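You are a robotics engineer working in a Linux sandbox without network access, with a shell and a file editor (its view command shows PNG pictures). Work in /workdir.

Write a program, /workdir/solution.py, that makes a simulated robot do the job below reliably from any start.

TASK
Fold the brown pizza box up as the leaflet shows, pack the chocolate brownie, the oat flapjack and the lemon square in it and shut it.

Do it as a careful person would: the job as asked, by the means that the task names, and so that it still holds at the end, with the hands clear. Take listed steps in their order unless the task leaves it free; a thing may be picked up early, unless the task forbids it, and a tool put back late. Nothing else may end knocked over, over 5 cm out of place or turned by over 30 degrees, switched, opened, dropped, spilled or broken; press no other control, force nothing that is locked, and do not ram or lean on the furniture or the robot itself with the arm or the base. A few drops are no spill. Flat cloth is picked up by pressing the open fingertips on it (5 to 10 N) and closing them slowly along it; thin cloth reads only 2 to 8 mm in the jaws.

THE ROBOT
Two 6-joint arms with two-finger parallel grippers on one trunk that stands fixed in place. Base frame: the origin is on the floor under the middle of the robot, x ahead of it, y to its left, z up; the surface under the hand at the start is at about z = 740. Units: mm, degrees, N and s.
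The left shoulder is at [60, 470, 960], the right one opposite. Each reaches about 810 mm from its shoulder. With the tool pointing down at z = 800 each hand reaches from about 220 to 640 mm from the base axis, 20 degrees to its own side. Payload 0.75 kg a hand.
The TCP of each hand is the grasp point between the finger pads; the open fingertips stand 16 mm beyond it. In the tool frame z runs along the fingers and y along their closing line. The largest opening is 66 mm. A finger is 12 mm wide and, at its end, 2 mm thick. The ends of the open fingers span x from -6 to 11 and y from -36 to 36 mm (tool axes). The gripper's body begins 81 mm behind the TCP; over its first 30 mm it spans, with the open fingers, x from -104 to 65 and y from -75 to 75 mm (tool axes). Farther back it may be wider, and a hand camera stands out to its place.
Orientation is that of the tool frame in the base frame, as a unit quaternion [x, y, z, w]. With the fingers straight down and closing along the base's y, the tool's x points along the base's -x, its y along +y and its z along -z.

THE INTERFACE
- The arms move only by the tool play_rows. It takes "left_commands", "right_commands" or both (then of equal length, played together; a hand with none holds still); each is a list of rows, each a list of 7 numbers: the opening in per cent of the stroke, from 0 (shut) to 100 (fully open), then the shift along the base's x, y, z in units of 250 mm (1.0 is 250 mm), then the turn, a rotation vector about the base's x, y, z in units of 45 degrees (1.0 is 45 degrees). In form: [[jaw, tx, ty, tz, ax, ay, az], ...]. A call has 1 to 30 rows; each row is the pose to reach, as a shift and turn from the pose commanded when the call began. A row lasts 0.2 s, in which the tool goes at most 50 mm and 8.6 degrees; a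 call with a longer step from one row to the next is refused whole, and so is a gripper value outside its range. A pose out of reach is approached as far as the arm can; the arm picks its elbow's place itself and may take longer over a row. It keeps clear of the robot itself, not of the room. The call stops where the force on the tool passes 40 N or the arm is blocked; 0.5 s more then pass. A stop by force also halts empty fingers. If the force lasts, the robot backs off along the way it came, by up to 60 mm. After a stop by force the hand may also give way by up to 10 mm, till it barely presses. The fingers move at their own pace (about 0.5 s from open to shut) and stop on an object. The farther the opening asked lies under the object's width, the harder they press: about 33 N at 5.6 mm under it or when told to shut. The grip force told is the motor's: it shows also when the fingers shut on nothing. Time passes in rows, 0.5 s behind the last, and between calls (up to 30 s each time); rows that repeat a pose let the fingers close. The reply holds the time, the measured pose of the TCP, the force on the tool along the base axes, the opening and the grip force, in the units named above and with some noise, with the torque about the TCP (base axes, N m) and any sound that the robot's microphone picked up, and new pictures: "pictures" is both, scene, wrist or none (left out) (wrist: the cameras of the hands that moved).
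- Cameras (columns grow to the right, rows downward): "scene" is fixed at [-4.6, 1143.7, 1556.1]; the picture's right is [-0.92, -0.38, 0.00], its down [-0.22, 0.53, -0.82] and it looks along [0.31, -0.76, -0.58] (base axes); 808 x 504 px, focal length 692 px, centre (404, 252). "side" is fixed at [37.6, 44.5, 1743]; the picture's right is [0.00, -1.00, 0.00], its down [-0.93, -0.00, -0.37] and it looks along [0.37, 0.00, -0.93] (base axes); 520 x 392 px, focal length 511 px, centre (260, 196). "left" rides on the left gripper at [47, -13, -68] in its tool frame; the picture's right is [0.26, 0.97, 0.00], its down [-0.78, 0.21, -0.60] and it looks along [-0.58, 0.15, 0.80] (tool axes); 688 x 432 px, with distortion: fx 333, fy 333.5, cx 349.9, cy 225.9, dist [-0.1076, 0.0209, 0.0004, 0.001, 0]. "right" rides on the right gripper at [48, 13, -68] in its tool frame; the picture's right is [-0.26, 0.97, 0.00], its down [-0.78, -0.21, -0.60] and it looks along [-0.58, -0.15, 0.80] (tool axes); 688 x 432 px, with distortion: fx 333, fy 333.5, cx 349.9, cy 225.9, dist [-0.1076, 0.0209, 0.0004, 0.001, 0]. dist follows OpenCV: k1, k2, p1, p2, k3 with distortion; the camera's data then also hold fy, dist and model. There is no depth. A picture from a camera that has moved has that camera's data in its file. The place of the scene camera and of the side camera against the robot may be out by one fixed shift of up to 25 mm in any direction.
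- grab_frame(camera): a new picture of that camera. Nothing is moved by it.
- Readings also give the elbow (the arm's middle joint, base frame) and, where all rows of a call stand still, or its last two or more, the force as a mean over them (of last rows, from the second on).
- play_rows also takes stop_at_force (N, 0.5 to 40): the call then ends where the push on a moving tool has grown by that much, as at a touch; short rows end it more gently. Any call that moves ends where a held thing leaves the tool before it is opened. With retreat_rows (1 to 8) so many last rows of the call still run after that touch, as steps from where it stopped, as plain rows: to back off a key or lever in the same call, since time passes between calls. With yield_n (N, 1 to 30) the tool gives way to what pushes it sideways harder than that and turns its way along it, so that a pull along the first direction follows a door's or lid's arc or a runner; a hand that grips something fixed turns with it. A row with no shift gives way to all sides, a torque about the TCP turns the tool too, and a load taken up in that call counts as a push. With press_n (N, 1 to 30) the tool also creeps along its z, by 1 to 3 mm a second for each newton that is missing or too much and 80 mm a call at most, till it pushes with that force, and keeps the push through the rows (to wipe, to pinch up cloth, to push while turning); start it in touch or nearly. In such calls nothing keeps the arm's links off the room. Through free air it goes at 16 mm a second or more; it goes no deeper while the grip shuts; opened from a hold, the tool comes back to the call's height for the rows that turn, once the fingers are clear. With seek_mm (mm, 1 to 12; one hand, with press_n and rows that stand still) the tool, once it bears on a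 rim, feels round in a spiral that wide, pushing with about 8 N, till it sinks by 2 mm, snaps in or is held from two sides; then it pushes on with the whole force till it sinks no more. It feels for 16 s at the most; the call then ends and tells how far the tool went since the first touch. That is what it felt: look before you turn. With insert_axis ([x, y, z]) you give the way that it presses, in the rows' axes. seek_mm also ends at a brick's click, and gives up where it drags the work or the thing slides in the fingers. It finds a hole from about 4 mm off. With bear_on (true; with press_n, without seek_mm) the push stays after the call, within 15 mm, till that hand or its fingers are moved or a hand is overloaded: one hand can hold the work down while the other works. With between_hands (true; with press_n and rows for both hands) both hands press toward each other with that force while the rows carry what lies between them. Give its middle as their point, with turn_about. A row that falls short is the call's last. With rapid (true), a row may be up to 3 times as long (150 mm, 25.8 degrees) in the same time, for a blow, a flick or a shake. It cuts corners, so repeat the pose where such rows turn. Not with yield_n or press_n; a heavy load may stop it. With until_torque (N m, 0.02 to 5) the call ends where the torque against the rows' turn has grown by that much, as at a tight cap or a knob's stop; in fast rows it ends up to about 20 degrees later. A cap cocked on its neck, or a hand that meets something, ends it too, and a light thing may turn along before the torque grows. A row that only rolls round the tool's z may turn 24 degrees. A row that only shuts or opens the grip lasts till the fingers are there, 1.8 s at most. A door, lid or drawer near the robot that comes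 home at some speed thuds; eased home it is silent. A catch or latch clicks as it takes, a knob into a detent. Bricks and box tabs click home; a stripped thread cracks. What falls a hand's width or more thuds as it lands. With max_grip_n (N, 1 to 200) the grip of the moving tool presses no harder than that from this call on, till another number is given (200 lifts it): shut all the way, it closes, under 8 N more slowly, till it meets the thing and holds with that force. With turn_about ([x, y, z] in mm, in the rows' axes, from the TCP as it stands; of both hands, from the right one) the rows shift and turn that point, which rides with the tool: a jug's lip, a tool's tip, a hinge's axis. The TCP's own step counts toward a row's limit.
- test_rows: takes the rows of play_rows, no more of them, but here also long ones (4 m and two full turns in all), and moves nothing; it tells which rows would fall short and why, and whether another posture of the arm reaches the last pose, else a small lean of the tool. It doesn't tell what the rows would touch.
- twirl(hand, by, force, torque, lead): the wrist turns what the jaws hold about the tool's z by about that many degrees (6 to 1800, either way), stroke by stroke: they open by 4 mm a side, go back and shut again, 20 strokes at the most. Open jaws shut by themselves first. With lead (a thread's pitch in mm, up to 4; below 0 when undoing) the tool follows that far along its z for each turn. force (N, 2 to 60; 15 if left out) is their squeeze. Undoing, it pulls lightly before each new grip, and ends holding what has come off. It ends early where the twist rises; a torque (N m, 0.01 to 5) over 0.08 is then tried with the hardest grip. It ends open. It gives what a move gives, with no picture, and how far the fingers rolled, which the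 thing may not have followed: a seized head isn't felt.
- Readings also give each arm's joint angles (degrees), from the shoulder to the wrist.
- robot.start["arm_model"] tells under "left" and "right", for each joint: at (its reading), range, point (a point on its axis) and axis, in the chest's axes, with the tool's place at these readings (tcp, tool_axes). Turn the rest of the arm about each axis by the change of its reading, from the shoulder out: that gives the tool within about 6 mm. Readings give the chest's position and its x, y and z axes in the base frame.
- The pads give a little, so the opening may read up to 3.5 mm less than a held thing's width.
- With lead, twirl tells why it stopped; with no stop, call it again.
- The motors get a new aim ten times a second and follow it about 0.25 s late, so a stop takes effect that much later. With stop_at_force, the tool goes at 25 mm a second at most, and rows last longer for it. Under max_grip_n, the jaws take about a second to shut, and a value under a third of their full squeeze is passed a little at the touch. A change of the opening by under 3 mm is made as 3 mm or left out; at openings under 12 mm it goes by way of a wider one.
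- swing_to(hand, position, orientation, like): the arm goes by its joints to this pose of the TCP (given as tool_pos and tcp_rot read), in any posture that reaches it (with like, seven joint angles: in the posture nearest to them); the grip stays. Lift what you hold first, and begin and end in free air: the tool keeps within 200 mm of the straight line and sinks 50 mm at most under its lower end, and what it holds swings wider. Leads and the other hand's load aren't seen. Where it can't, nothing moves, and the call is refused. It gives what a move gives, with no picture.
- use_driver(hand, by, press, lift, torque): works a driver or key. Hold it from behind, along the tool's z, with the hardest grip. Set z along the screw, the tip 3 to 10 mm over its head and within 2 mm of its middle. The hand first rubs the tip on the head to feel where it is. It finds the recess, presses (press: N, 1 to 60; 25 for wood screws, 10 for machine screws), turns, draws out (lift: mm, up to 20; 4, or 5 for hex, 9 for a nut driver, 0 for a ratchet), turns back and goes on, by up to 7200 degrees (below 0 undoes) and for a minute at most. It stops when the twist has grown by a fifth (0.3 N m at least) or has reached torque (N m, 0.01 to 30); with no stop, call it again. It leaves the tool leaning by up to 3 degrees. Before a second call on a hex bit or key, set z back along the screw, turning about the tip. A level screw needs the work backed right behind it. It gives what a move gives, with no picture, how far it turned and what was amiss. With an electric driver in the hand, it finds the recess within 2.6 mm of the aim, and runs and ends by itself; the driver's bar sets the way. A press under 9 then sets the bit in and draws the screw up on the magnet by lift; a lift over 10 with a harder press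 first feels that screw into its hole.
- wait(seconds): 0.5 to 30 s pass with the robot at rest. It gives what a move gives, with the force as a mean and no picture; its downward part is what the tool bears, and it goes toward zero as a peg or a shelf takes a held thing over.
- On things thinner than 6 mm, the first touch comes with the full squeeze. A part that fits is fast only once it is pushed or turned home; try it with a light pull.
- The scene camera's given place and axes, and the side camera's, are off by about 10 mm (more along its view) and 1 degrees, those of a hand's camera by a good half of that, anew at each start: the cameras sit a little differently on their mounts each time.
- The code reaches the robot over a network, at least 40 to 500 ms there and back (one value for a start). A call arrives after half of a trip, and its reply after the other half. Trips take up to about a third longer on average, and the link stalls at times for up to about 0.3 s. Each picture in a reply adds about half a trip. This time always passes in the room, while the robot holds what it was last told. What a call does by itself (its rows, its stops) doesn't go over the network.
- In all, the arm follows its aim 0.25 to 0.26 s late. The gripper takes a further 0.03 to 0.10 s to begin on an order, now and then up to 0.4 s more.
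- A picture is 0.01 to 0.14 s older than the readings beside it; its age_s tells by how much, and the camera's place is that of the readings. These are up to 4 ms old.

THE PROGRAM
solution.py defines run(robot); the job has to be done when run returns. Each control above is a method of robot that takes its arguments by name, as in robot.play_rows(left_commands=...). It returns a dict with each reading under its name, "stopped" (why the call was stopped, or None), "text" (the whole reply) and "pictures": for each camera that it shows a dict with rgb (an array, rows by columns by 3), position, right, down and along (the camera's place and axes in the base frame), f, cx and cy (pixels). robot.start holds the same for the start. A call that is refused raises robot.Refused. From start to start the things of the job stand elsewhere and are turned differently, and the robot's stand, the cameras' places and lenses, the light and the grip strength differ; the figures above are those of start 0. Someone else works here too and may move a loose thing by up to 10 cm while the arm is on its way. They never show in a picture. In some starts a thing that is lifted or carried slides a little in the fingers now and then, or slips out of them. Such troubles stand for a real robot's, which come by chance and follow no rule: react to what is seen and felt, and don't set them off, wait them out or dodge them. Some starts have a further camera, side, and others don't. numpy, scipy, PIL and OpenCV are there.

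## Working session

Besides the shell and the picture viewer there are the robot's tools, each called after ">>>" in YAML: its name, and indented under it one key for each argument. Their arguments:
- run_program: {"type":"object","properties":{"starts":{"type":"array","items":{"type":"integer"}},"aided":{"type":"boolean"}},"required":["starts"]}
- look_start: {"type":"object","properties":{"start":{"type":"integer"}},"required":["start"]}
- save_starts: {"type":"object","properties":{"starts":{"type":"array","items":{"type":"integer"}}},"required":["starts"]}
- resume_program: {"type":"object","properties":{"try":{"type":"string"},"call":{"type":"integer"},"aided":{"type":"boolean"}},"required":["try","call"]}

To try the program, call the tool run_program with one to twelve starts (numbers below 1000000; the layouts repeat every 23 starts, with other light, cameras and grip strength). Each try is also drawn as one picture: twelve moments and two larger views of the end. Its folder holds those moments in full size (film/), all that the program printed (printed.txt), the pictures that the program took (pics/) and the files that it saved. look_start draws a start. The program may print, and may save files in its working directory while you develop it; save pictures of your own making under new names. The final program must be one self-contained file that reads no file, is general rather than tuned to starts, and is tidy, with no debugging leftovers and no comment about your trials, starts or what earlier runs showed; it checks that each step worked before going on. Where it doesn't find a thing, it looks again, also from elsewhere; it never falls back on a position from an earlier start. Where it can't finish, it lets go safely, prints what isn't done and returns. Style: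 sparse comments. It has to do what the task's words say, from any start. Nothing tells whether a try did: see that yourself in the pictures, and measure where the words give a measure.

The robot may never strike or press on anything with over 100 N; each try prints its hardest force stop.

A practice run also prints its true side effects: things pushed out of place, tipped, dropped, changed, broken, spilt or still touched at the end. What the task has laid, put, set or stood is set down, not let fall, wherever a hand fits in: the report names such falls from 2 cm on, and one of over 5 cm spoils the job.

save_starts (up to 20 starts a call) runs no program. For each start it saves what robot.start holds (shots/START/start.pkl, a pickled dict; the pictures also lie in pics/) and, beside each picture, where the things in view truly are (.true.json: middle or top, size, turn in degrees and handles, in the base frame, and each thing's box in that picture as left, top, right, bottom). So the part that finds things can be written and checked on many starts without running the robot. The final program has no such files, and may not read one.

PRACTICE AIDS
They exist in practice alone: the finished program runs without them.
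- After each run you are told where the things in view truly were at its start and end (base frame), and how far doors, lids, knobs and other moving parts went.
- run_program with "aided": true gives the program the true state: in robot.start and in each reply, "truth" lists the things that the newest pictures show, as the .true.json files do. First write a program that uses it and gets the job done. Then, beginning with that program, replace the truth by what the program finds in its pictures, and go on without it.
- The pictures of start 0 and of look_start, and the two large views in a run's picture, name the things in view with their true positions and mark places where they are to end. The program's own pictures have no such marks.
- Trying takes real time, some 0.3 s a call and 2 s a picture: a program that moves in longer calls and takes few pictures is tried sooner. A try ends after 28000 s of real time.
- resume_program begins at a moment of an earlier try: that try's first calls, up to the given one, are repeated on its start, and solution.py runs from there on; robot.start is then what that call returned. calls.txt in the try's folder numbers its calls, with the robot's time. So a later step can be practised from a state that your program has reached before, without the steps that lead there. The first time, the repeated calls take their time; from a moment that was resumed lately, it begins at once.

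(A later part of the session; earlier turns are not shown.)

```bash
cd /workdir; md5sum solution.py; grep -n "swing\|wait\|grab" runs/118_start231/calls.txt | cut -d: -f2 | tr '\n' ';'; echo; ls runs/118_start231/pics | grep png | tail -60 | tr '\n' ' '; sed -n 620,780p solution.py
```

```text
c878590c2781f85fdf164e53cf28b75e  solution.py
1 0.9 s swing_to;2 1.9 s swing_to;5 7.0 s grab_frame;6 7.4 s grab_frame;110 247.5 s swing_to;118 298.5 s wait;159 384.2 s swing_to;195 494.5 s wait;218 622.1 s swing_to;227 651.9 s wait;234 681.3 s wait;240 703.6 s wait;251 736.9 s wait;288 830.6 s swing_to;332 924.3 s swing_to;340 963.9 s wait;353 1024.2 s wait;408 1168.9 s wait;467 1330.6 s wait;539 1517.1 s wait;649 1766.8 s wait;668 1846.1 s wait;856 2296.7 s wait;871 2369.3 s grab_frame;872 2369.7 s grab_frame;898 2502.0 s grab_frame;899 2502.3 s grab_frame;906 2518.7 s grab_frame;907 2519.1 s grab_frame;914 2535.2 s grab_frame;915 2535.6 s grab_frame;924 2555.9 s grab_frame;925 2556.3 s grab_frame;932 2572.1 s grab_frame;933 2572.5 s grab_frame;940 2588.3 s grab_frame;941 2588.7 s grab_frame;
783_left.png 786_left.png 788_left.png 791_right.png 793_right.png 797_right.png 799_right.png 814_left.png 816_left.png 819_left.png 821_left.png 825_left.png 827_left.png 842_left.png 844_left.png 847_left.png 849_left.png 852_right.png 854_right.png 859_right.png 861_right.png 875_left.png 877_left.png 880_left.png 882_left.png 932_left.png 934_left.png 936_left.png 937_scene.png 938_side.png 940_left.png 942_left.png 944_left.png 946_left.png 948_left.png 950_left.png 959_left.png 961_left.png 964_left.png 965_scene.png 966_side.png 968_left.png 970_left.png 972_left.png 973_scene.png 974_side.png 976_left.png 978_left.png 980_left.png 981_scene.png 982_side.png 986_left.png 988_left.png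 990_left.png 991_scene.png 992_side.png 994_left.png 996_left.png 998_left.png 999_scene.png         return mask


def balance(views):
    """Gains for red, green and blue that take the camera's cast off the flat blank, the warmest large thing in view."""
    points = Grid((490, 150), (170, 400), 10).points
    tint, redness, clear = np.concatenate([view.sample(points, view.tint, view.redness, view.clear) for view in views], 1)
    card = (clear > 0.99) & (abs(tint - np.percentile(tint[clear > 0.99], 88)) < 0.06)
    red, blue = 0.12 - np.median(redness[card]), 0.4 - np.median(tint[card])
    return np.exp([red, 0, red - blue])


def search(box, views, span, turns):
    """The place, within span mm and so many degrees, at which the box's outline covers the most card."""
    grid, inner = Grid(box(0, 70, 0), 400 + span, 4), Grid(box(0, 70, 0), 400, 4)
    cards = []
    for view in views:
        tint, clear = view.sample(grid.points, view.tint, view.clear)
        cards.append(np.clip((tint - BROWN) * 10, -1, 1) * clear)
    ranked = []
    for yaw in box.yaw + np.arange(-turns, turns + 1, 3):
        shapes = box.moved(box.x, box.y, yaw).corners()
        score = sum(cv2.matchTemplate(card, np.float32(inner.cover(shapes, view.p)), cv2.TM_CCORR) for card, view in zip(cards, views))
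        _, most, _, (i, j) = cv2.minMaxLoc(score)
        ranked.append((most, box.x + 4 * i - span, box.y + 4 * j - span, yaw))
    return box.moved(*max(ranked)[1:])


class Table:
    """Where the table's near edge runs, and how far each place on it is from the other things."""

    def __init__(self, box, views):
        self.grid = grid = Grid((450, 200), (400, 650), 4)
        card, around = (cv2.dilate(grid.cover(box.corners()), np.ones((n, n))) > 0 for n in (5, 25))
        bare, seen, steps, looks = np.zeros((4, *card.shape))
        for view in views:
            tint, light, clear, opened = view.sample(grid.points, view.tint, view.light, view.clear, view.open)
            usable = cv2.erode(np.uint8((opened > 0.99) & ~card), np.ones((1, 5)))
            steps[:, 2:-2] += (abs(light[:, 4:] - light[:, :-4]) + 2 * abs(tint[:, 4:] - tint[:, :-4]) > 0.16) * usable[:, 2:-2]
            looks += usable
            ring = around & ~card & (clear > 0.99)
            if ring.sum() > 300:
                bare += (clear > 0.99) & (abs(tint - np.median(tint[ring])) < 0.08)
                seen += clear > 0.99
        # Of the long straight steps in colour, the table's edge is the last one ahead of the robot.
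        near = (abs(grid.points[..., 1] - 250) < 450) & (grid.points[..., 0] < 420) & (looks > 0)
        share = (near * steps / np.maximum(looks, 1)).sum(0) / np.maximum(near.sum(0), 50)
        self.edge = grid.points[0, share > 0.75 * share.max(), 0].max() - 6
        free = (bare > 0.25 * seen) | card | (grid.points[..., 0] < self.edge + 16)
        free = cv2.morphologyEx(np.uint8(free), cv2.MORPH_CLOSE, np.ones((5, 5)))
        self.gap = grid.cell * (cv2.distanceTransform(free, cv2.DIST_L2, 5) - cv2.distanceTransform(1 - free, cv2.DIST_L2, 5))

    def room(self, box, points):
        """The least gap between points of the box and other things; a raised point may stand over the board's rim."""
        cells = np.int32(((points @ box.R.T + box(0, 0, 0))[:, :2] - self.grid.low) / self.grid.cell + 0.5)
        i, j = np.clip(cells, 0, np.array(self.gap.shape[::-1]) - 1).T
        return (self.gap[j, i] + 16 * (points[:, 2] > 14)).min()


ERRORS = vec(1, 1, 1, 3, 3, 3, 6, 4, 1.5, 4, 4, 4, 0.6, 0.6, 0.6)


def sight(box, view, rough):
    """Where a camera of unknown error stood against the flat blank, and how well that is known; None if it can't tell."""
    seen = search(box, [view], 120, 12) if rough else box
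    for first in ((25,), (50, 50, 40, 30, 25), (60, 60, 40, 40, 25))[:3 if rough else 1]:
        seen, met, H = fit(seen, [view], reaches=(*first, 16, 10, 6, 4, 2.5, 2), firm=(20, 8), slack=(1e-3, 1e-3))
        if met > 0.9:
            spread = np.linalg.inv(H[3:, 3:]) + np.diag([0.4] * 3 + [0.07] * 3) ** 2
            return seen.local(view.p), seen.R.T @ view.R, np.linalg.cholesky(np.linalg.inv(spread)).T


def calibrate(box, sights):
    """Finds the blank's place and the arms' errors that explain the sights; tells which share of them agrees."""
    arms = list(sights)

    def misses(x):
        placed, out = box.moved(*x[:3]), []
        for arm, error in zip(arms, x[3:].reshape(-1, 15)):
            for q, p, R, weight in sights[arm]:
                eye, axes = arm.camera(q, error)
                out.append(weight @ np.r_[placed(*p) - eye, rotvec(placed.R @ R @ axes.T)])
        return np.array(out)

    x = np.r_[box.x, box.y, box.yaw, np.concatenate([arm.error for arm in arms])]
    trust = np.ones((sum(map(len, sights.values())), 1))
    for _ in range(4):
        x = least_squares(lambda x: np.r_[(misses(x) * trust).ravel(), x[3:] / np.tile(ERRORS, len(arms))], x, max_nfev=4).x
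        size = np.linalg.norm(misses(x), axis=1, keepdims=True)
        trust = 1 / np.sqrt(1 + (size / max(4, np.median(size))) ** 4)
    for arm, error in zip(arms, x[3:].reshape(-1, 15)):
        arm.error = error
    return box.moved(*x[:3]), np.mean(size < 7)


TIP = vec(3.5, 0, 16)


def tip(jaw, side, back=0.0):
    return vec(3.5, side * (jaw / 2 + back), 16)


def cos(a):
    return np.cos(np.radians(a))


def sin(a):
    return np.sin(np.radians(a))


def either(arm, Q, *points):
    """Of the two ways round, the one that leaves the joints more room with the fingertips at these points."""
    return max((Q, Q @ turn(Z, 180)), key=lambda R: arm.ease([(p - R @ TIP, R) for p in points]))


def hold(arm, p, R, press=18, jaw=0):
    arm.go(p + 70 * Z - 20 * R[:, 2], R, point=TIP, jaw=jaw)
    arm.move((p + 10 * Z, None), point=TIP, speed=20)
    arm.move((p, None), (p, None, -press * Z), point=TIP, speed=5)


def unhold(arm, height=110):
    p = arm.at(TIP)
    arm.move((p, None), (p + 15 * Z, None), point=TIP, speed=5)
    arm.move((p + height * Z, None), point=TIP)


def sink(arm, p, point):
    """Presses harder and harder till this point of the tool is down at p."""
    for press in range(0, 15, 2):
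        arm.move((p, None, -press * Z), point=point, speed=3, rest=1)
        if arm.at(point)[2] < p[2] + 1:
            break


class Crease:
    """A hand at work on a panel whose parent lies flat: the inner fingertip stands on the parent, the outer one moves the panel."""

    def __init__(self, arm, box, name):
        self.arm, self.box, self.name, self.panel = arm, box, name, PANELS[name]
        self.length = max((PANELS[list(PANELS)[i]].corners - self.panel.hinge).dot(self.panel.out).max() for i in carried(name)[:2])
        ranked = []
        for self.along in (10, 30, -10) if 'wing' in name else (0, 20, -20):
            for self.lean in (0, -8, 8):
                for self.side in (1, -1):
                    room = self.ease()
                    ranked.append((min(room, 24) - abs(self.lean) / 2 - 50 * (room < 0), room, self.along, self.lean, self.side))
            if max(ranked)[0] >= 20:
                break
        _, self.room, self.along, self.lean, self.side = max(ranked)

    def ease(self):
        poses = [(self.spot(d) - self.tilt(a) @ self.heel(w), self.tilt(a)) for d, a, w in ((12, -3, 66), (12, 20, 60), (12, 31, 40), (0, 44, 3), (42, 38, 22))]
        return self.arm.ease(poses)

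    def suits(self, box):
        self.box = box
        return self.ease() > 0

    @property
    def inward(self):
```

View /workdir/runs/118_start231/film.png

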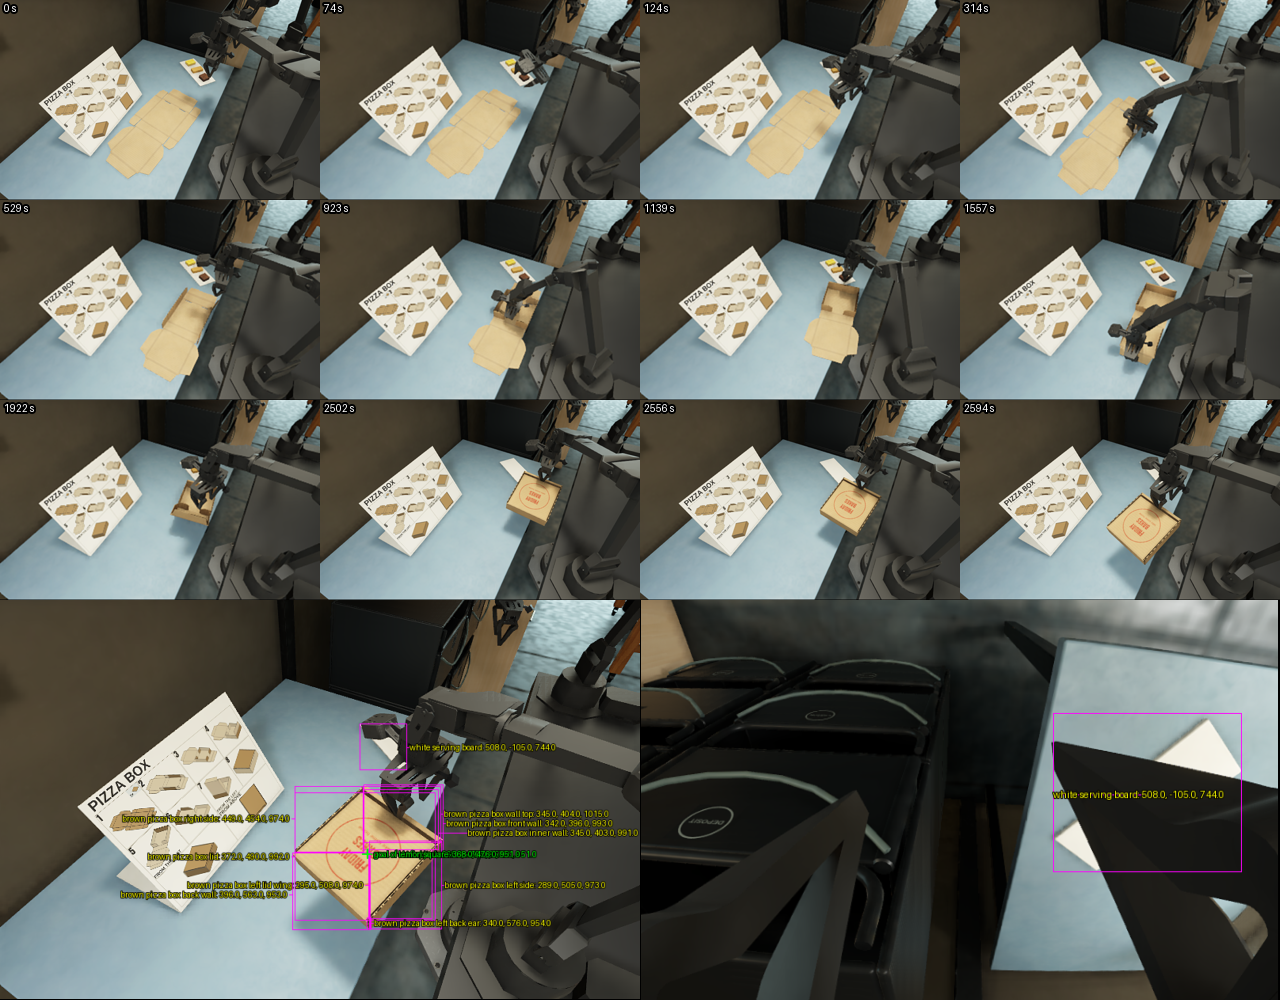

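View /workdir/runs/118_start234/film.png

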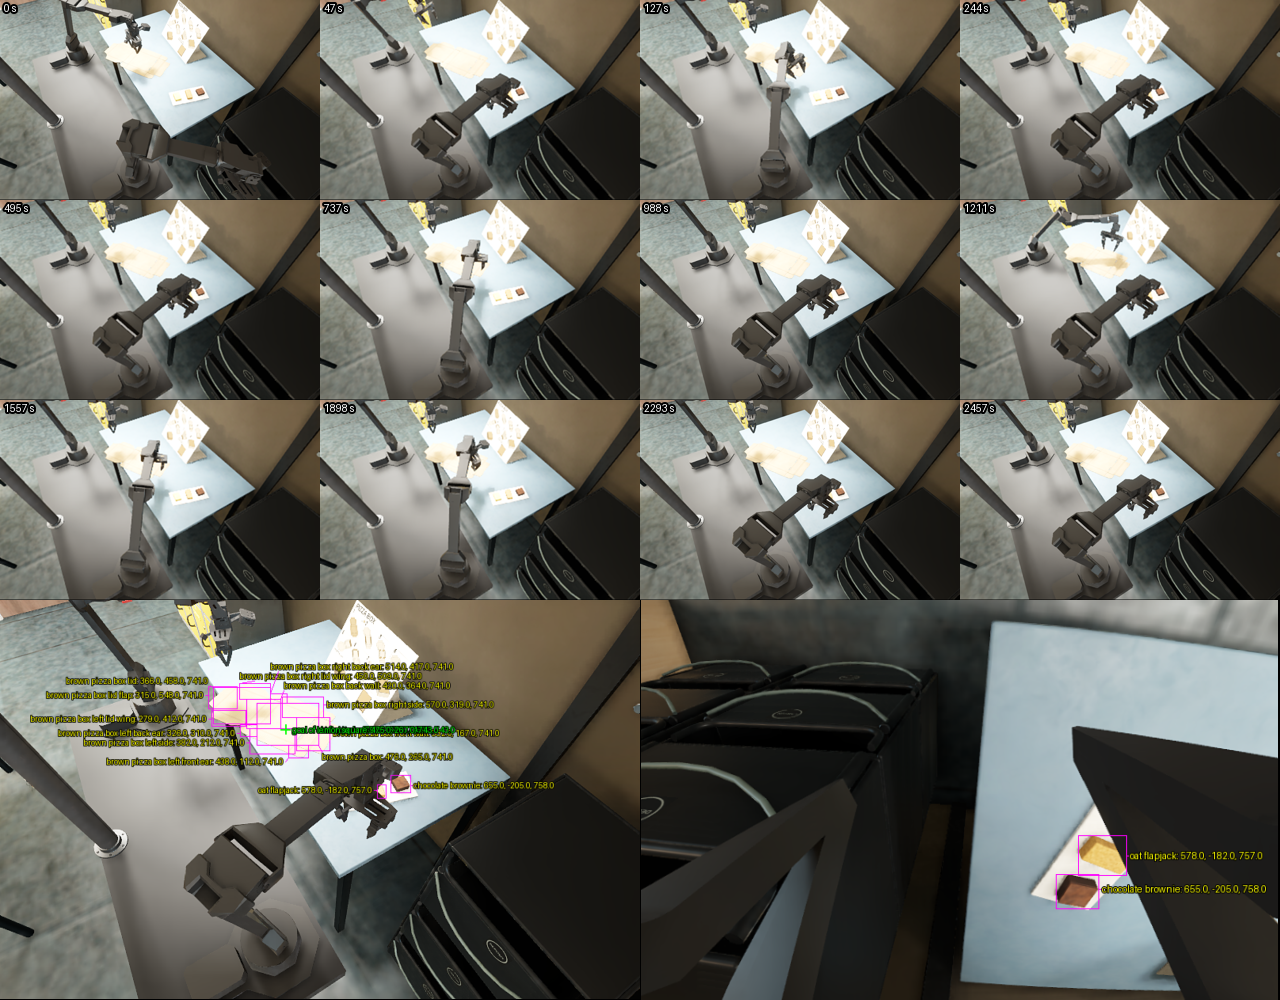

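```bash
cd /workdir && md5sum solution.py tmp/solution_v2.py && wc -l src/*.py solution.py && cat src/job.py
```

```text
c878590c2781f85fdf164e53cf28b75e  solution.py
c878590c2781f85fdf164e53cf28b75e  tmp/solution_v2.py
   349 src/act.py
   135 src/box.py
   183 src/cake.py
   322 src/core.py
   111 src/dbg.py
   578 src/job.py
   255 src/see.py
  1822 solution.py
  3755 total


class Job(Rig):
    def __init__(self, robot):
        super().__init__(robot)
        self.box = self.table = None
        self.unsure, self.cakes, self.gains, self.cramped = {}, {}, {}, False

    def fixed_views(self):
        pictures = {name: self.robot.grab_frame(camera=name)['pictures'][name] for name in self.robot.start['pictures'] if name not in ('left', 'right')}
        if not self.box:
            self.gains = {name: balance([View(picture, *camera_pose(picture))]) for name, picture in pictures.items()}
        return [View(picture, *camera_pose(picture), self.gains[name]) for name, picture in pictures.items()]

    def survey(self):
        """Finds the blank, and learns from its outline where the arms truly are."""
        for arm in self.arms:
            arm.sync()
        for arm in self.arms:
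            arm.park()
        for _ in range(3):
            fixed = self.fixed_views()
            box, shots = search(Box(430, 190, 0), fixed, 260, 90), {}
            for arm in self.arms:
                shots[arm] = []
                for i, (toward, aside, roll) in enumerate(GLANCES):
                    target = box(0, (-110, 40, 230)[i % 3] if arm is self.left else -90, 0)
                    if arm is self.right:
                        toward, roll = toward + 10, 0.6 * roll
                    if arm.gaze(target, arm.facing(target, toward, aside, roll), (250, 300)[i % 2]):
                        shots[arm].append(arm.snap())
                arm.park()
            if self.settle(box, shots):
                self.table = Table(self.box, (arm.view(shot) for arm in shots for shot in shots[arm]))
                return
        raise Trouble('the blank is not seen well enough')

    def settle(self, box, shots):
        for arm in shots:
            arm.error, arm.gains = np.zeros(15), np.ones(3)
            arm.gains = balance(arm.view(shot) for shot in shots[arm])
        for rough in (True, False, True, False):
            sights = {arm: [(shot[0], *seen) for shot in shots[arm] for seen in [sight(box, arm.view(shot), rough)] if seen] for arm in shots}
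            if not any(sights.values()):
                break
            box, agreed = calibrate(box, sights)
            if not rough and agreed > 0.8 and all(len(sights[arm]) >= max(6, 0.7 * len(shots[arm])) for arm in shots):
                self.box = box
                return True
        return False

    def update(self, views, guess=None, lenient=False):
        """Brings the box up to date if these views show it; True once they also show the creases that were last worked on."""
        box = recognise(guess or self.box, views, self.unsure, lenient)
        if box:
            shown, found = tally(box, views)
            clear = [name for name in self.unsure for some in [carried(name)]
                     if found[some].sum() > max(7, 0.6 * shown[some].sum()) or name == 'flap' and box.closure > 170]
            self.box = box.bent({name: self.box.angle[name] for name in self.unsure if name not in clear})
            if len(clear) == len(self.unsure):
                self.unsure = {}
                return True
        return None if box is None else False

    def peek(self, arm):
        """Looks at the box from where the hand is, and from farther off if that doesn't do."""
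        view = arm.view()
        if not self.update([view]):
            p, R = arm.aim()
            self.look(arm, view)
            arm.go(p, R)

    def look(self, arm, *views, least=2):
        """Looks at the box from one side after another till it is made out."""
        placed = False
        top = np.concatenate(self.box.bent({name: np.mean(span) for name, span in self.unsure.items()}).corners())[:, 2].max()
        for i, (toward, aside, roll) in enumerate(LOOKS):
            spots = [self.box.on(name, PANELS[name].hinge) for name in self.unsure] * 2 + [self.box(0, 30, 0)]
            target = vec(*np.mean(spots, 0)[:2], TABLE)
            if arm.gaze(target, arm.facing(target, toward, aside, roll), max(290, top - TABLE + 125)):
                views = *views[-2:], arm.view()
            if len(views) >= least:
                seen = self.update(views, lenient=i > 4)
                if seen is None:
                    seen = self.update(views, search(self.box, views, 120, 30), i > 4)
                if seen:
                    return
                placed |= seen is not None
            if i % 3 == 2 and not placed:
                self.box, views = search(self.box, self.fixed_views(), 160, 45), ()
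        if not placed:
            raise Trouble('the box is not found')
        self.unsure = {}

    def persist(self, step, *args):
        """Does a step; after a mishap the hands draw back, look again and take it up from what is then seen."""
        for remaining in range(4, -1, -1):
            try:
                return step(*args)
            except (Trouble, self.robot.Refused) as trouble:
                if not remaining:
                    raise
                print(f'{trouble}; trying again')
                self.cramped = isinstance(trouble, OutOfReach)
                self.retire()
                if self.box:
                    self.look(self.left)

    def retire(self):
        for arm in self.arms:
            with suppress(Trouble, self.robot.Refused):
                withdraw(arm)

    def station(self, wish, suits, yaws):
        """The place nearest to the wish that is clear of other things and suits the next step with some room to spare."""
        points, wish = self.box.footprint(), vec(*wish)
        places = [vec(x, y, yaw) for x in range(350, 560, 10) for y in range(-20, 400, 10) for yaw in yaws]
        places.sort(key=lambda place: np.linalg.norm((place - wish) * (1, 1, 4)))
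        for (gap, spare), place in product(((15, 6), (8, 4), (0, 2)), places):
            box = self.box.moved(*place)
            if self.table.room(box, points) > gap and suits(box, spare):
                return box
        raise Trouble('there is no room for the box')

    def route(self, goal):
        """Places through which the box gets to the goal clear of other things."""
        points = self.box.footprint()
        a, b = (vec(box.x, box.y, box.yaw) for box in (self.box, goal))

        def cost(via):
            way = np.r_[np.linspace(a, via, 9)[1:], np.linspace(via, b, 9)[1:]]
            return sum(max(0, 8 - self.table.room(goal.moved(*p), points)) for p in way) + 0.02 * np.abs(via - (a + b) / 2).sum()

        via = min((a + (b - a) * (0.5, 0.5, t) + (x, y, 0) for t in (0.5, 0, 1) for x in range(-60, 61, 20) for y in range(-60, 61, 20)), key=cost)
        return [goal.moved(*via), goal]

    def drag(self, goal):
        """Draws the flat blank along with the fingertips; it can't be turned that way."""
        arm, box = self.left, self.box
        spot = max((vec(x, y, CARD) for y in (60, 140) for x in (0, 45)), key=lambda p: min(box(*p)[0] - self.table.edge, 70) - 0.1 * p[0] - 0.01 * p[1])
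        hold(arm, box(*spot), either(arm, box.R @ frame(-Z, Y), box(*spot), goal(*spot)), 12, jaw=66)
        for place in self.route(goal):
            arm.move((place(*spot), None), point=TIP, speed=8, push=4.5 * unit(place(*spot) - arm.aim(TIP)[0]) - 12 * Z)
        unhold(arm)
        self.box = goal
        self.look(arm)

    def slide(self, goal):
        """Moves the box by one of its side walls."""
        arm, box = self.left, self.box
        side = -1 if box.angle['left side'] > 45 else 1
        way = [box] + self.route(goal)
        spot, outside = vec(84 * side, 0, 14), vec(93 * side, 0, 14)
        Q = max((turn(axis, lean) @ frame(-Z, s * X) for axis, lean in ((X, 0), (X, -10), (X, -20)) for s in (1, -1)),
                key=lambda Q: min(8, arm.ease([(b(*spot) - b.R @ Q @ TIP, b.R @ Q) for b in way])) - Q[2, 2])
        arm.go(box(*outside) + 76 * Z, box.R @ Q, point=TIP, jaw=44)
        arm.move((box(*outside), None), point=TIP, speed=15)
        arm.move((box(*spot), None, ORIGIN, 0), point=TIP, speed=3, max_grip_n=20, rest=2)
        arm.move(*[(b(*spot), b.R @ Q) for b in way[1:]], point=TIP, speed=15, rate=3, rest=1)
        arm.move((goal(*outside), None, ORIGIN, 40), point=TIP, speed=3)
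        arm.move((goal(*outside) + 100 * Z, None), point=TIP, speed=20)
        self.box = goal
        self.look(arm)

    def place(self, wish, suits, near=30):
        """Has the box stand where the next step can be done."""
        goal = self.station(wish, suits, (0, -10, 10, -20, 20))
        near, self.cramped = 16 if self.cramped else near, False
        for attempt in range(5):
            box = self.box
            off = max(np.hypot(box.x - goal.x, box.y - goal.y), 4 * abs(box.yaw - goal.yaw))
            if off < 3 * attempt or off < near and suits(box, 0):
                return
            self.slide(box.moved(goal.x, goal.y, goal.yaw))
        raise Trouble('the box cannot be moved')

    def foldable(self, box, name, spare, drift=0):
        """Whether the left hand can work on this panel, also after its strokes have shifted the box by drift."""
        shifted = box.moved(*box(*(-drift * PANELS[name].out))[:2], box.yaw)
        for box in (box, shifted)[:2 if drift else 1]:
            if box.x < max(self.table.edge + 70, 372) + spare:
                return False
            crease = Crease(self.left, box, name)
            outer = crease.spot(-crease.length - 12)
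            if (crease.room < 3 + spare / 2 or outer[0] < self.table.edge + 8 + spare
                    or crease.spot(-20)[0] < 278 + spare or self.table.room(box, box.local(outer)[None]) < 12 + spare):
                return False
        return True

    def fold(self, name, enough, tilt, jaw=None, wish=None):
        """Raises a panel and creases it till it stays at enough degrees."""
        crease, outcome, tries, late, sweeps, relief = None, None, 0, 0, 0, 0
        for _ in range(20):
            angle = self.box.angle[name]
            if angle >= enough - 1.5 * max(sweeps - 2, 0):
                return
            movable = max(self.box.angle['left side'], self.box.angle['right side']) > 45
            if movable and not self.foldable(self.box, name, -3):
                self.place(wish, lambda box, spare: self.foldable(box, name, spare, 25))
                crease = None
            if not crease or not crease.suits(self.box):
                crease = Crease(self.left, self.box, name)
                crease.hover()
                self.peek(self.left)
            crease.box = self.box
            try:
                if angle > 50 and jaw:
                    self.unsure = {name: (50, 110)}
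                    self.box = self.box.bent({ear: -7 for ear in EARS if PANELS[ear].parent == name})
                    crease.sweep(max(jaw - 2 * sweeps, 14), 30, relief)
                    sweeps += 1
                else:
                    if angle < 12 and outcome != 'raised':
                        angle = 0
                    grip, rate = CATCHES[tries % len(CATCHES)] if angle < 4 else (10.5 if angle < 16 else 18, 3.5)
                    most = 40 if jaw or angle < 10 else 30 if angle < 22 else min(18 + 5 * late, 40)
                    tries, late = tries + (angle < 4), late + (angle >= 22)
                    self.unsure = {name: (0, 84)}
                    outcome = crease.stroke(angle, grip, rate, most, relief)
                    if outcome == 'upright':
                        crease.bend(tilt)
                relief = 0
            except Stopped:
                relief = min(relief + 4, 8)
                withdraw(self.left)
                crease.hover()
            self.peek(self.left)
        raise Trouble(f'the {name} does not come up')

    def first_side(self):
        """The side wall to begin with; the flat blank is dragged till there is one within reach."""
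        for _ in range(4):
            for name in SIDES:
                if self.foldable(self.box, name, 0, 20):
                    return name
            wish = self.box.x - 40, self.box.y + 70, 0
            self.drag(self.station(wish, lambda box, spare: self.foldable(box, SIDES[0], 2 * spare, 20), [self.box.yaw]))
        raise Trouble('the blank cannot be moved')

    def sides(self):
        first = max(SIDES, key=self.box.angle.get)
        if self.box.angle[first] < 15:
            first = self.first_side()
        for name in sorted(SIDES, key=lambda name: name != first):
            wish = 400 if name == SIDES[0] else 430, 235, 0
            if name != first:
                self.place(wish, lambda box, spare: self.foldable(box, name, spare, 25), near=60)
            self.fold(name, 82, 44, 20, wish)

    def front_anchor(self, box, x):
        return box(x, -165, CARD), box.R @ turn(X, 35) @ frame(-Z, Y)

    def ears(self):
        def suits(box, spare):
            anchors = [(p - R @ TIP + h * Z, R) for x in (-50, 50) for p, R in [self.front_anchor(box, x)] for h in (0, 70)]
            return (self.at_front(box, spare) and self.right.ease(anchors) > 0
                    and all(ear_way(self.left, box, name)[0] > spare / 2 for name in EARS))

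        self.unsure = {name: (-45, 9) for name in EARS if self.box.angle[name] < 20}
        self.look(self.left)
        for attempt in range(4):
            todo = [name for name in EARS if self.box.angle[name] < (78 if 'front' in name else 84)]
            if not todo:
                return
            self.place((400, 225, -5), suits, near=40)
            for x in (50, -50):
                names = [name for name in todo if (name == 'right front ear') == (x < 0)]
                if names:
                    hold(self.right, *self.front_anchor(self.box, x))
                    for name in names:
                        self.unsure[name] = -30, 111
                        fold_ear(self.left, self.box, name, 5 + 8 * attempt)
                        self.box = self.box.bent({name: 88})
                    unhold(self.right, 60)
            withdraw(self.right)
            self.look(self.left)
        raise Trouble('the ears do not stay in')

    def base_anchor(self, box, y=25):
        return box(0, y, CARD), box.R @ turn(X, -27) @ frame(-Z, Y)

    def anchorable(self, box, spare, front):
        """Whether the left hand can hold the base down here, with the table clear that far in front."""
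        p, R = self.base_anchor(box)
        return (box.x > max(self.table.edge + 65, 372) + spare and self.table.room(box, np.array([(0, -front, 0)])) > spare
                and self.left.ease([(p - R @ TIP, R)]) > 0)

    def at_front(self, box, spare):
        """Whether the hands can raise the front wall here."""
        way = raising(box)
        return self.anchorable(box, spare, 205) and self.right.ease(way[:-1:2] + way[-1:]) > 2 + spare / 2

    def front_wall(self):
        for _ in range(4):
            if self.box.angle['front'] > 43:
                return
            if self.box.angle['front'] < 8:
                self.fold('inner', 17, 10, wish=(400, 225, 0))
            self.place((400, 205, 0), self.at_front, near=60)
            box, arm, way = self.box, self.right, raising(self.box)
            hold(self.left, *self.base_anchor(box, -10), 20)
            self.unsure = {'front': (0, 90)}
            arm.go(*way[0][:2], jaw=0)
            arm.move(way[1], speed=12, max_grip_n=200)
            for k in range(2, len(way), 3):
                arm.move(*way[k:k + 3], speed=5, rest=1)
            self.wait(20)
            arm.move(*[under_front(box, angle) for angle in (85, 70, 55, 40)], front_pose(box, -120, 70, 48), speed=10)
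            arm.park()
            unhold(self.left)
            self.look(self.left)
        raise Trouble('the front wall does not come up')

    def wall_top(self):
        for _ in range(3):
            if self.box.angle['top'] > 35:
                return
            self.place((400, 205, 0), lambda box, spare: top_way(self.left, box)[0] > spare / 2, near=150)
            self.unsure = {'front': (20, 80), 'top': (0, 90), 'inner': (0, 60)}
            fold_top(self.left, self.box, 25)
            self.box = self.box.bent({'front': 46, 'top': 50, 'inner': 10})
            self.look(self.left)
        raise Trouble('the wall top does not fold')

    def double_wall(self):
        for _ in range(4):
            if self.box.angle['front'] < 76:
                self.roll()
            if self.box.angle['front'] >= 76 and self.latch():
                return
        raise Trouble('the front wall does not lock')

    def roll(self):
        def suits(box, spare):
            return self.anchorable(box, spare, 125) and any(self.right.ease(rolling(box, side)[::2]) > spare / 2 for side in ROLL_LEANS)

        self.place((400, 130, 10), suits, near=60)
        box, arm = self.box, self.right
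        way = max((rolling(box, side) for side in ROLL_LEANS), key=lambda way: min(arm.ease(way[::2]), 0))
        hold(self.left, *self.base_anchor(box), 20)
        self.unsure = {'front': (30, 93), 'top': (36, 99), 'inner': (0, 120)}
        arm.go(*front_pose(box, -100, 80, 45, 44)[:2], jaw=44)
        arm.move(way[0], speed=15, max_grip_n=200)
        for pose in way[1:-4]:
            arm.move(pose, speed=4, rate=3, rest=1)
            if arm.force()[2] > 20 and arm.at(TIP)[2] > TABLE + 32:
                break
        else:
            for _ in range(4):
                for pose in way[-4:-1]:
                    arm.move(pose, speed=4, rate=3, rest=3)
                if arm.width() < 11:
                    break
            arm.move(way[-1], speed=4, rate=3, rest=1)
        arm.move((arm.pose()[0] + 70 * Z, None), speed=15)
        arm.park()
        unhold(self.left)
        self.box = box.bent({'front': 90, 'top': 75, 'inner': 100})
        self.look(self.left)

    def latch(self):
        self.place((400, 150, 0), lambda box, spare: min(pinch_way(self.left, box, x)[0] for x in (46, -46)) > spare / 2, near=150)
        for x, grip in ((0, 14), (0, 200), (46, 20), (-46, 20)):
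            pinch_wall(self.left, self.box, x, grip)
            p = self.box(x, -84, 53)
            hold(self.left, p, either(self.left, self.box.R @ frame(-Z, X), p, p + 70 * Z), 24)
            self.wait(3)
            unhold(self.left, 70)
            if self.clicks >= 2:
                break
        self.box, self.unsure = self.box.bent({'front': 90, 'top': 90, 'inner': 90}), {'front': (30, 93)}
        self.look(self.left)
        return self.clicks >= 2 and self.box.angle['front'] > 84

    def lid_edges(self):
        for name in WINGS:
            self.fold(name, 88, 44, 16, (self.box.x, 150, 0))
        self.fold('flap', 40, 6, wish=(self.box.x, 150, 0))

    def top_anchor(self, box):
        return box(0, -83, 54), box.R @ turn(X, 38) @ frame(-Z, X)

    def at_lid(self, box, spare):
        """Whether the hands can raise and shut the lid here."""
        (p, R), (q, S) = self.top_anchor(box), backstop(box)
        tuck = [(flap_spot(box, 62, 104) - tucking(box) @ tip(32, -1), tucking(box)), (box(0, -56, 51) - tucking(box, 18) @ tip(54, 1), tucking(box, 18))]
        return (box.x > max(self.table.edge + 90, 350) + spare and min(self.right.ease([(p - R @ TIP, R)]), self.right.ease(tuck)) > spare / 2
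                and min(lid_way(self.left, box)[0], wing_way(self.left, box)[0]) > spare / 2 and self.left.ease([(q - S @ TIP, S)]) > 0)

    def back_wall(self):
        for _ in range(4):
            if self.box.angle['back'] > 34:
                return
            self.place((400, 110, 0), self.at_lid, near=80)
            box, arm = self.box, self.left
            hold(self.right, *self.top_anchor(box))
            self.unsure = {'back': (0, 75), 'lid': (-6, 30)}
            if box.angle['back'] < 16:
                lift_lid(arm, box)
                self.box = box.bent({'back': 25})
            else:
                side = push_lid(arm, box, 100)
                self.wait(25)
                p, R = lid_pose(box, 40, side, 25)
                arm.move(*[lid_pose(box, angle, side) for angle in np.linspace(95, 42, 10)], (p, R), (p - 50 * R[:, 2], R), (p - 50 * R[:, 2] + 100 * Z, R))
                self.box = box.bent({'back': 41})
            unhold(self.right)
            self.right.park()
            self.look(arm)
        raise Trouble('the back wall does not come up')

    def find(self, *names):
        """Looks for cakes where they last were, then all over the table; a find has to show from a second side too."""
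        missing = list(names)
        known = [self.cakes[name].p for name in names if name in self.cakes]
        places = known * 2 + [*HAUNTS, self.box(0, 0, 0)] * 2
        for attempt, place in enumerate(places):
            arm = self.left if place[1] > min(self.box.y - 90, 0) else self.right
            arm.other().park()
            if not arm.gaze(place, arm.facing(place, 10, 0, (0, 40, -40)[attempt % 3]), 270):
                continue
            view = arm.view()
            for cake in filter(None, [spot(view, name, place, 170, self.box) for name in missing]):
                for aside, roll in ((15, 30), (-15, -30), (0, 70)):
                    seen = arm.gaze(cake.p, arm.facing(cake.p, 5, aside, roll), 230) and spot(arm.view(), cake.name, cake.p, 12, self.box)
                    if seen and np.linalg.norm(seen.p[:2] - cake.p[:2]) < 10:
                        self.cakes[cake.name] = seen
                        missing.remove(cake.name)
                        places.insert(attempt + 1, seen.p)
                        break
            if not missing:
                return
        raise Trouble(f'the {missing[0]} is not found')

    def carry(self, cake, goal, grasp, swing, wary):
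        """Takes a cake to the goal, unless it turns out to lie elsewhere than planned for; a wary hand looks again from close by."""
        arm, jaw = grasp.arm, min(66, grasp.width + 20)
        arm.other().park()
        p, R = grasp_pose(grasp, cake.p)
        arm.go(p + R @ HOVER, R, jaw=66)
        arm.move((p + R @ HOVER, R), rest=1)
        seen = spot(arm.view(), cake.name, cake.p, 12, self.box)
        twist = seen and (seen.yaw - cake.yaw + 45) % 90 - 45
        if not seen or np.linalg.norm(seen.p[:2] - cake.p[:2]) > 8 or abs(twist) > 8:
            return
        grasp, swing = grasp._replace(heading=grasp.heading + twist), swing - twist
        p, R = grasp_pose(grasp, seen.p)
        arm.move((p - 30 * R[:, 2], R), speed=20, rest=1)
        if wary and not remains(arm.view(), seen):
            arm.move((p + R @ HOVER, R), speed=20)
            return
        arm.move((p - 30 * R[:, 2], R), jaw=jaw)
        arm.move((p, R), speed=6, rest=1)
        arm.grip(0, rows=14, max_grip_n=TOUCH)
        arm.grip(0, rows=4, max_grip_n=HOLD)
        way, arm.laden = carriage(self.box, grasp, seen.p, goal, swing), True
        try:
            for poses, speed in ((way[:1], 12), (way[1:], 22), ([grasp_pose(grasp, goal + 12 * Z, swing)], 14), ([grasp_pose(grasp, goal, swing)], 4)):
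                if not holds(grasp):
                    raise Trouble(f'the {cake.name} is not in the hand')
                arm.move(*poses, speed=speed, rate=5, rest=1)
        except Trouble:
            if holds(grasp):
                arm.sync()
                arm.move(*way[np.argmin([np.linalg.norm(pose[0] - arm.aim()[0]) for pose in way])::-1], (p, R), speed=8, rate=4, rest=1)
            raise
        finally:
            arm.laden = False
        self.cakes[cake.name] = Cake(cake.name, goal, seen.yaw + swing)
        arm.grip(grasp.width + 12, rows=4)
        p, R = arm.aim()
        arm.move((p + 30 * Z, R), speed=10)
        arm.move((p + 55 * Z - 50 * R[:, 2], R), speed=20)

    def pack(self):
        """Where the right hand can't reach far enough into the box, a cake is set down near by and then moved on."""
        self.find(*CAKES)
        names, far = list(CAKES), 3 * unit(self.box(0, 0, 0) - self.right.points[1])
        for i, name in enumerate(names):
            for attempt in range(7):
                self.place((350, 0, 0), lambda box, spare: box.x > max(self.table.edge + 80, 354) + spare, near=50 if i or attempt else 25)
                self.find(name)
                cake, later = self.cakes[name], [n for n in names[i + 1:] if not self.cakes[n].inside(self.box)]
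                if cake.inside(self.box) and (not later or packing(self.arms, self.box, self.cakes, later)):
                    break
                plan = packing(self.arms, self.box, self.cakes, [name] + later) or packing(self.arms, self.box, self.cakes, [name], far)
                if cake.inside(self.box) and (not plan or np.linalg.norm(plan[0] - cake.p) < 15):
                    break
                if not plan:
                    raise Trouble(f'the {name} is out of reach')
                self.carry(cake, *plan, wary=attempt < 4)
                self.right.park()
                self.look(self.left)
            else:
                raise Trouble(f'the {name} does not get into the box')

    def shut(self):
        for _ in range(4):
            if self.box.closure > 174:
                return
            if self.box.closure > 162:
                self.press_lid()
            else:
                self.tuck_lid()
        raise Trouble('the lid does not stay shut')

    def press_lid(self):
        arm, p = self.left, self.box(0, -60, 52)
        self.unsure = dict(AJAR)
        arm.go(p + 90 * Z, either(arm, self.box.R @ frame(-Z, X), p, p + 90 * Z), point=TIP, jaw=0)
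        arm.move((p + 45 * Z, None), point=TIP, speed=15)
        sink(arm, p, TIP)
        self.wait(30)
        unhold(arm)
        self.box = self.box.bent({'back': 88, 'lid': 90})
        self.look(arm, least=3)

    def tuck_lid(self):
        self.place((400, 110, 0), self.at_lid, near=150)
        box, left, right = self.box, self.left, self.right
        hold(right, *self.top_anchor(box))
        self.unsure = dict(AJAR)
        push_lid(left, box, 148)
        p, R = right.pose()
        right.move((p, R), (p - 15 * R[:, 2], R), speed=5)
        right.move((box(0, -135, 95), R), point=TIP)
        low, flap = tip(40, -1), box.angle['flap']
        right.go(flap_spot(box, 58, flap, 45) - 30 * box.R @ Y, tucking(box), point=low, jaw=40)
        right.move((flap_spot(box, 58, flap, 12), None), point=low, speed=15)
        right.move((flap_spot(box, 58, flap), None), (flap_spot(box, 62, flap + 4), None, -2 * Z), point=low, speed=5, rest=1)
        p, R = backstop(box)
        left.move((left.aim(TIP)[0] + 50 * Z, None), point=TIP, speed=15)
        left.go(box(0, 125, 150), either(left, R, p, p + 150 * Z), point=TIP)
        left.move((box(0, 110, 12), None), point=TIP, speed=20)
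        left.move((p + 4 * Z, None), (p, None), (p, None, -20 * Z), point=TIP, speed=5, rest=1)
        force, back = 0.0, box.R @ Y
        for lid, angle in [(62, a) for a in np.linspace(flap + 14, 103, 5)] + [(62, 103)] * 2 + [(lid, 103) for lid in (66, 70, 74, 76, 78)]:
            goal, jaw = flap_spot(box, lid, angle), np.interp(angle, (84, 103), (40, 32))
            right.move((goal, None), point=tip(jaw, -1), push=(force + 4 * (angle - flap) / (103 - flap)) * back - 2 * Z, jaw=jaw, speed=5, rest=1)
            lag = (goal - right.at(tip(jaw, -1))) @ back
            if lag > 8:
                raise Trouble('the flap does not give')
            force = np.clip(force + 0.25 * lag, -2, 9)
        p = right.at(tip(32, 1))
        for lean, jaw in ((30, 32), (22, 40), (18, 54)):
            right.move((p - tucking(box, lean) @ tip(jaw, 1), tucking(box, lean), -2 * Z, jaw), speed=4, rate=3, rest=1)
        p = box(0, -56, 54)
        sink(right, p, tip(54, 1))
        self.wait(25)
        right.move((p, None), (p + 15 * Z, None), point=tip(54, 1), speed=5)
        right.move((p + 110 * Z, None), point=tip(54, 1))
        left.move((left.at(TIP), None), (box(0, 110, 10), None), (box(0, 125, 130), None), point=TIP, speed=12)
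        right.park()
        self.box = box.bent({'back': 88, 'lid': 90, 'flap': 90})
        self.look(left, least=3)


AJAR = {'back': (20, 90), 'lid': (0, 96), 'flap': (30, 96)}
CATCHES = [(14, 4), (18, 4), (10.5, 4), (22, 4), (14, 6), (25, 5)]
HAUNTS = [vec(x, y, TABLE) for x, y in ((480, -170), (420, -280), (420, -60), (580, -100), (580, -270), (520, 60), (400, -420))]
LOOKS = [(5, 0, 20), (15, 0, 70), (5, 0, -40), (20, 20, 20), (15, -20, -70), (-10, 0, 0), (25, 0, -10), (0, 20, 85), (0, -20, 40)]
GLANCES = [(0, 0, 0), (25, 0, 0), (-15, 0, 20), (0, 30, 10), (25, 25, 60), (0, 0, 85), (-15, 20, 80), (25, -10, 85),
           (0, -30, 50), (0, -30, -10), (25, -25, -60), (0, 0, -85), (-15, -20, -80), (25, 10, -85), (0, 30, -50)]


def run(robot):
    job = Job(robot)
    steps = {'finding the blank': job.survey, 'the side walls': job.sides, 'the ears': job.ears, 'the front wall': job.front_wall,
             'the wall top': job.wall_top, 'the inner wall and its tabs': job.double_wall, "the lid's wings and flap": job.lid_edges,
             'the back wall': job.back_wall, 'packing the cakes': job.pack, 'shutting the lid': job.shut}
    for i, step in enumerate(steps.values()):
        try:
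            job.persist(step)
        except (Trouble, robot.Refused) as trouble:
            print(f'Stopped: {trouble}. Not done: {", ".join(list(steps)[i:])}.')
            job.retire()
            return
    print('The box is folded, packed and shut.')
```

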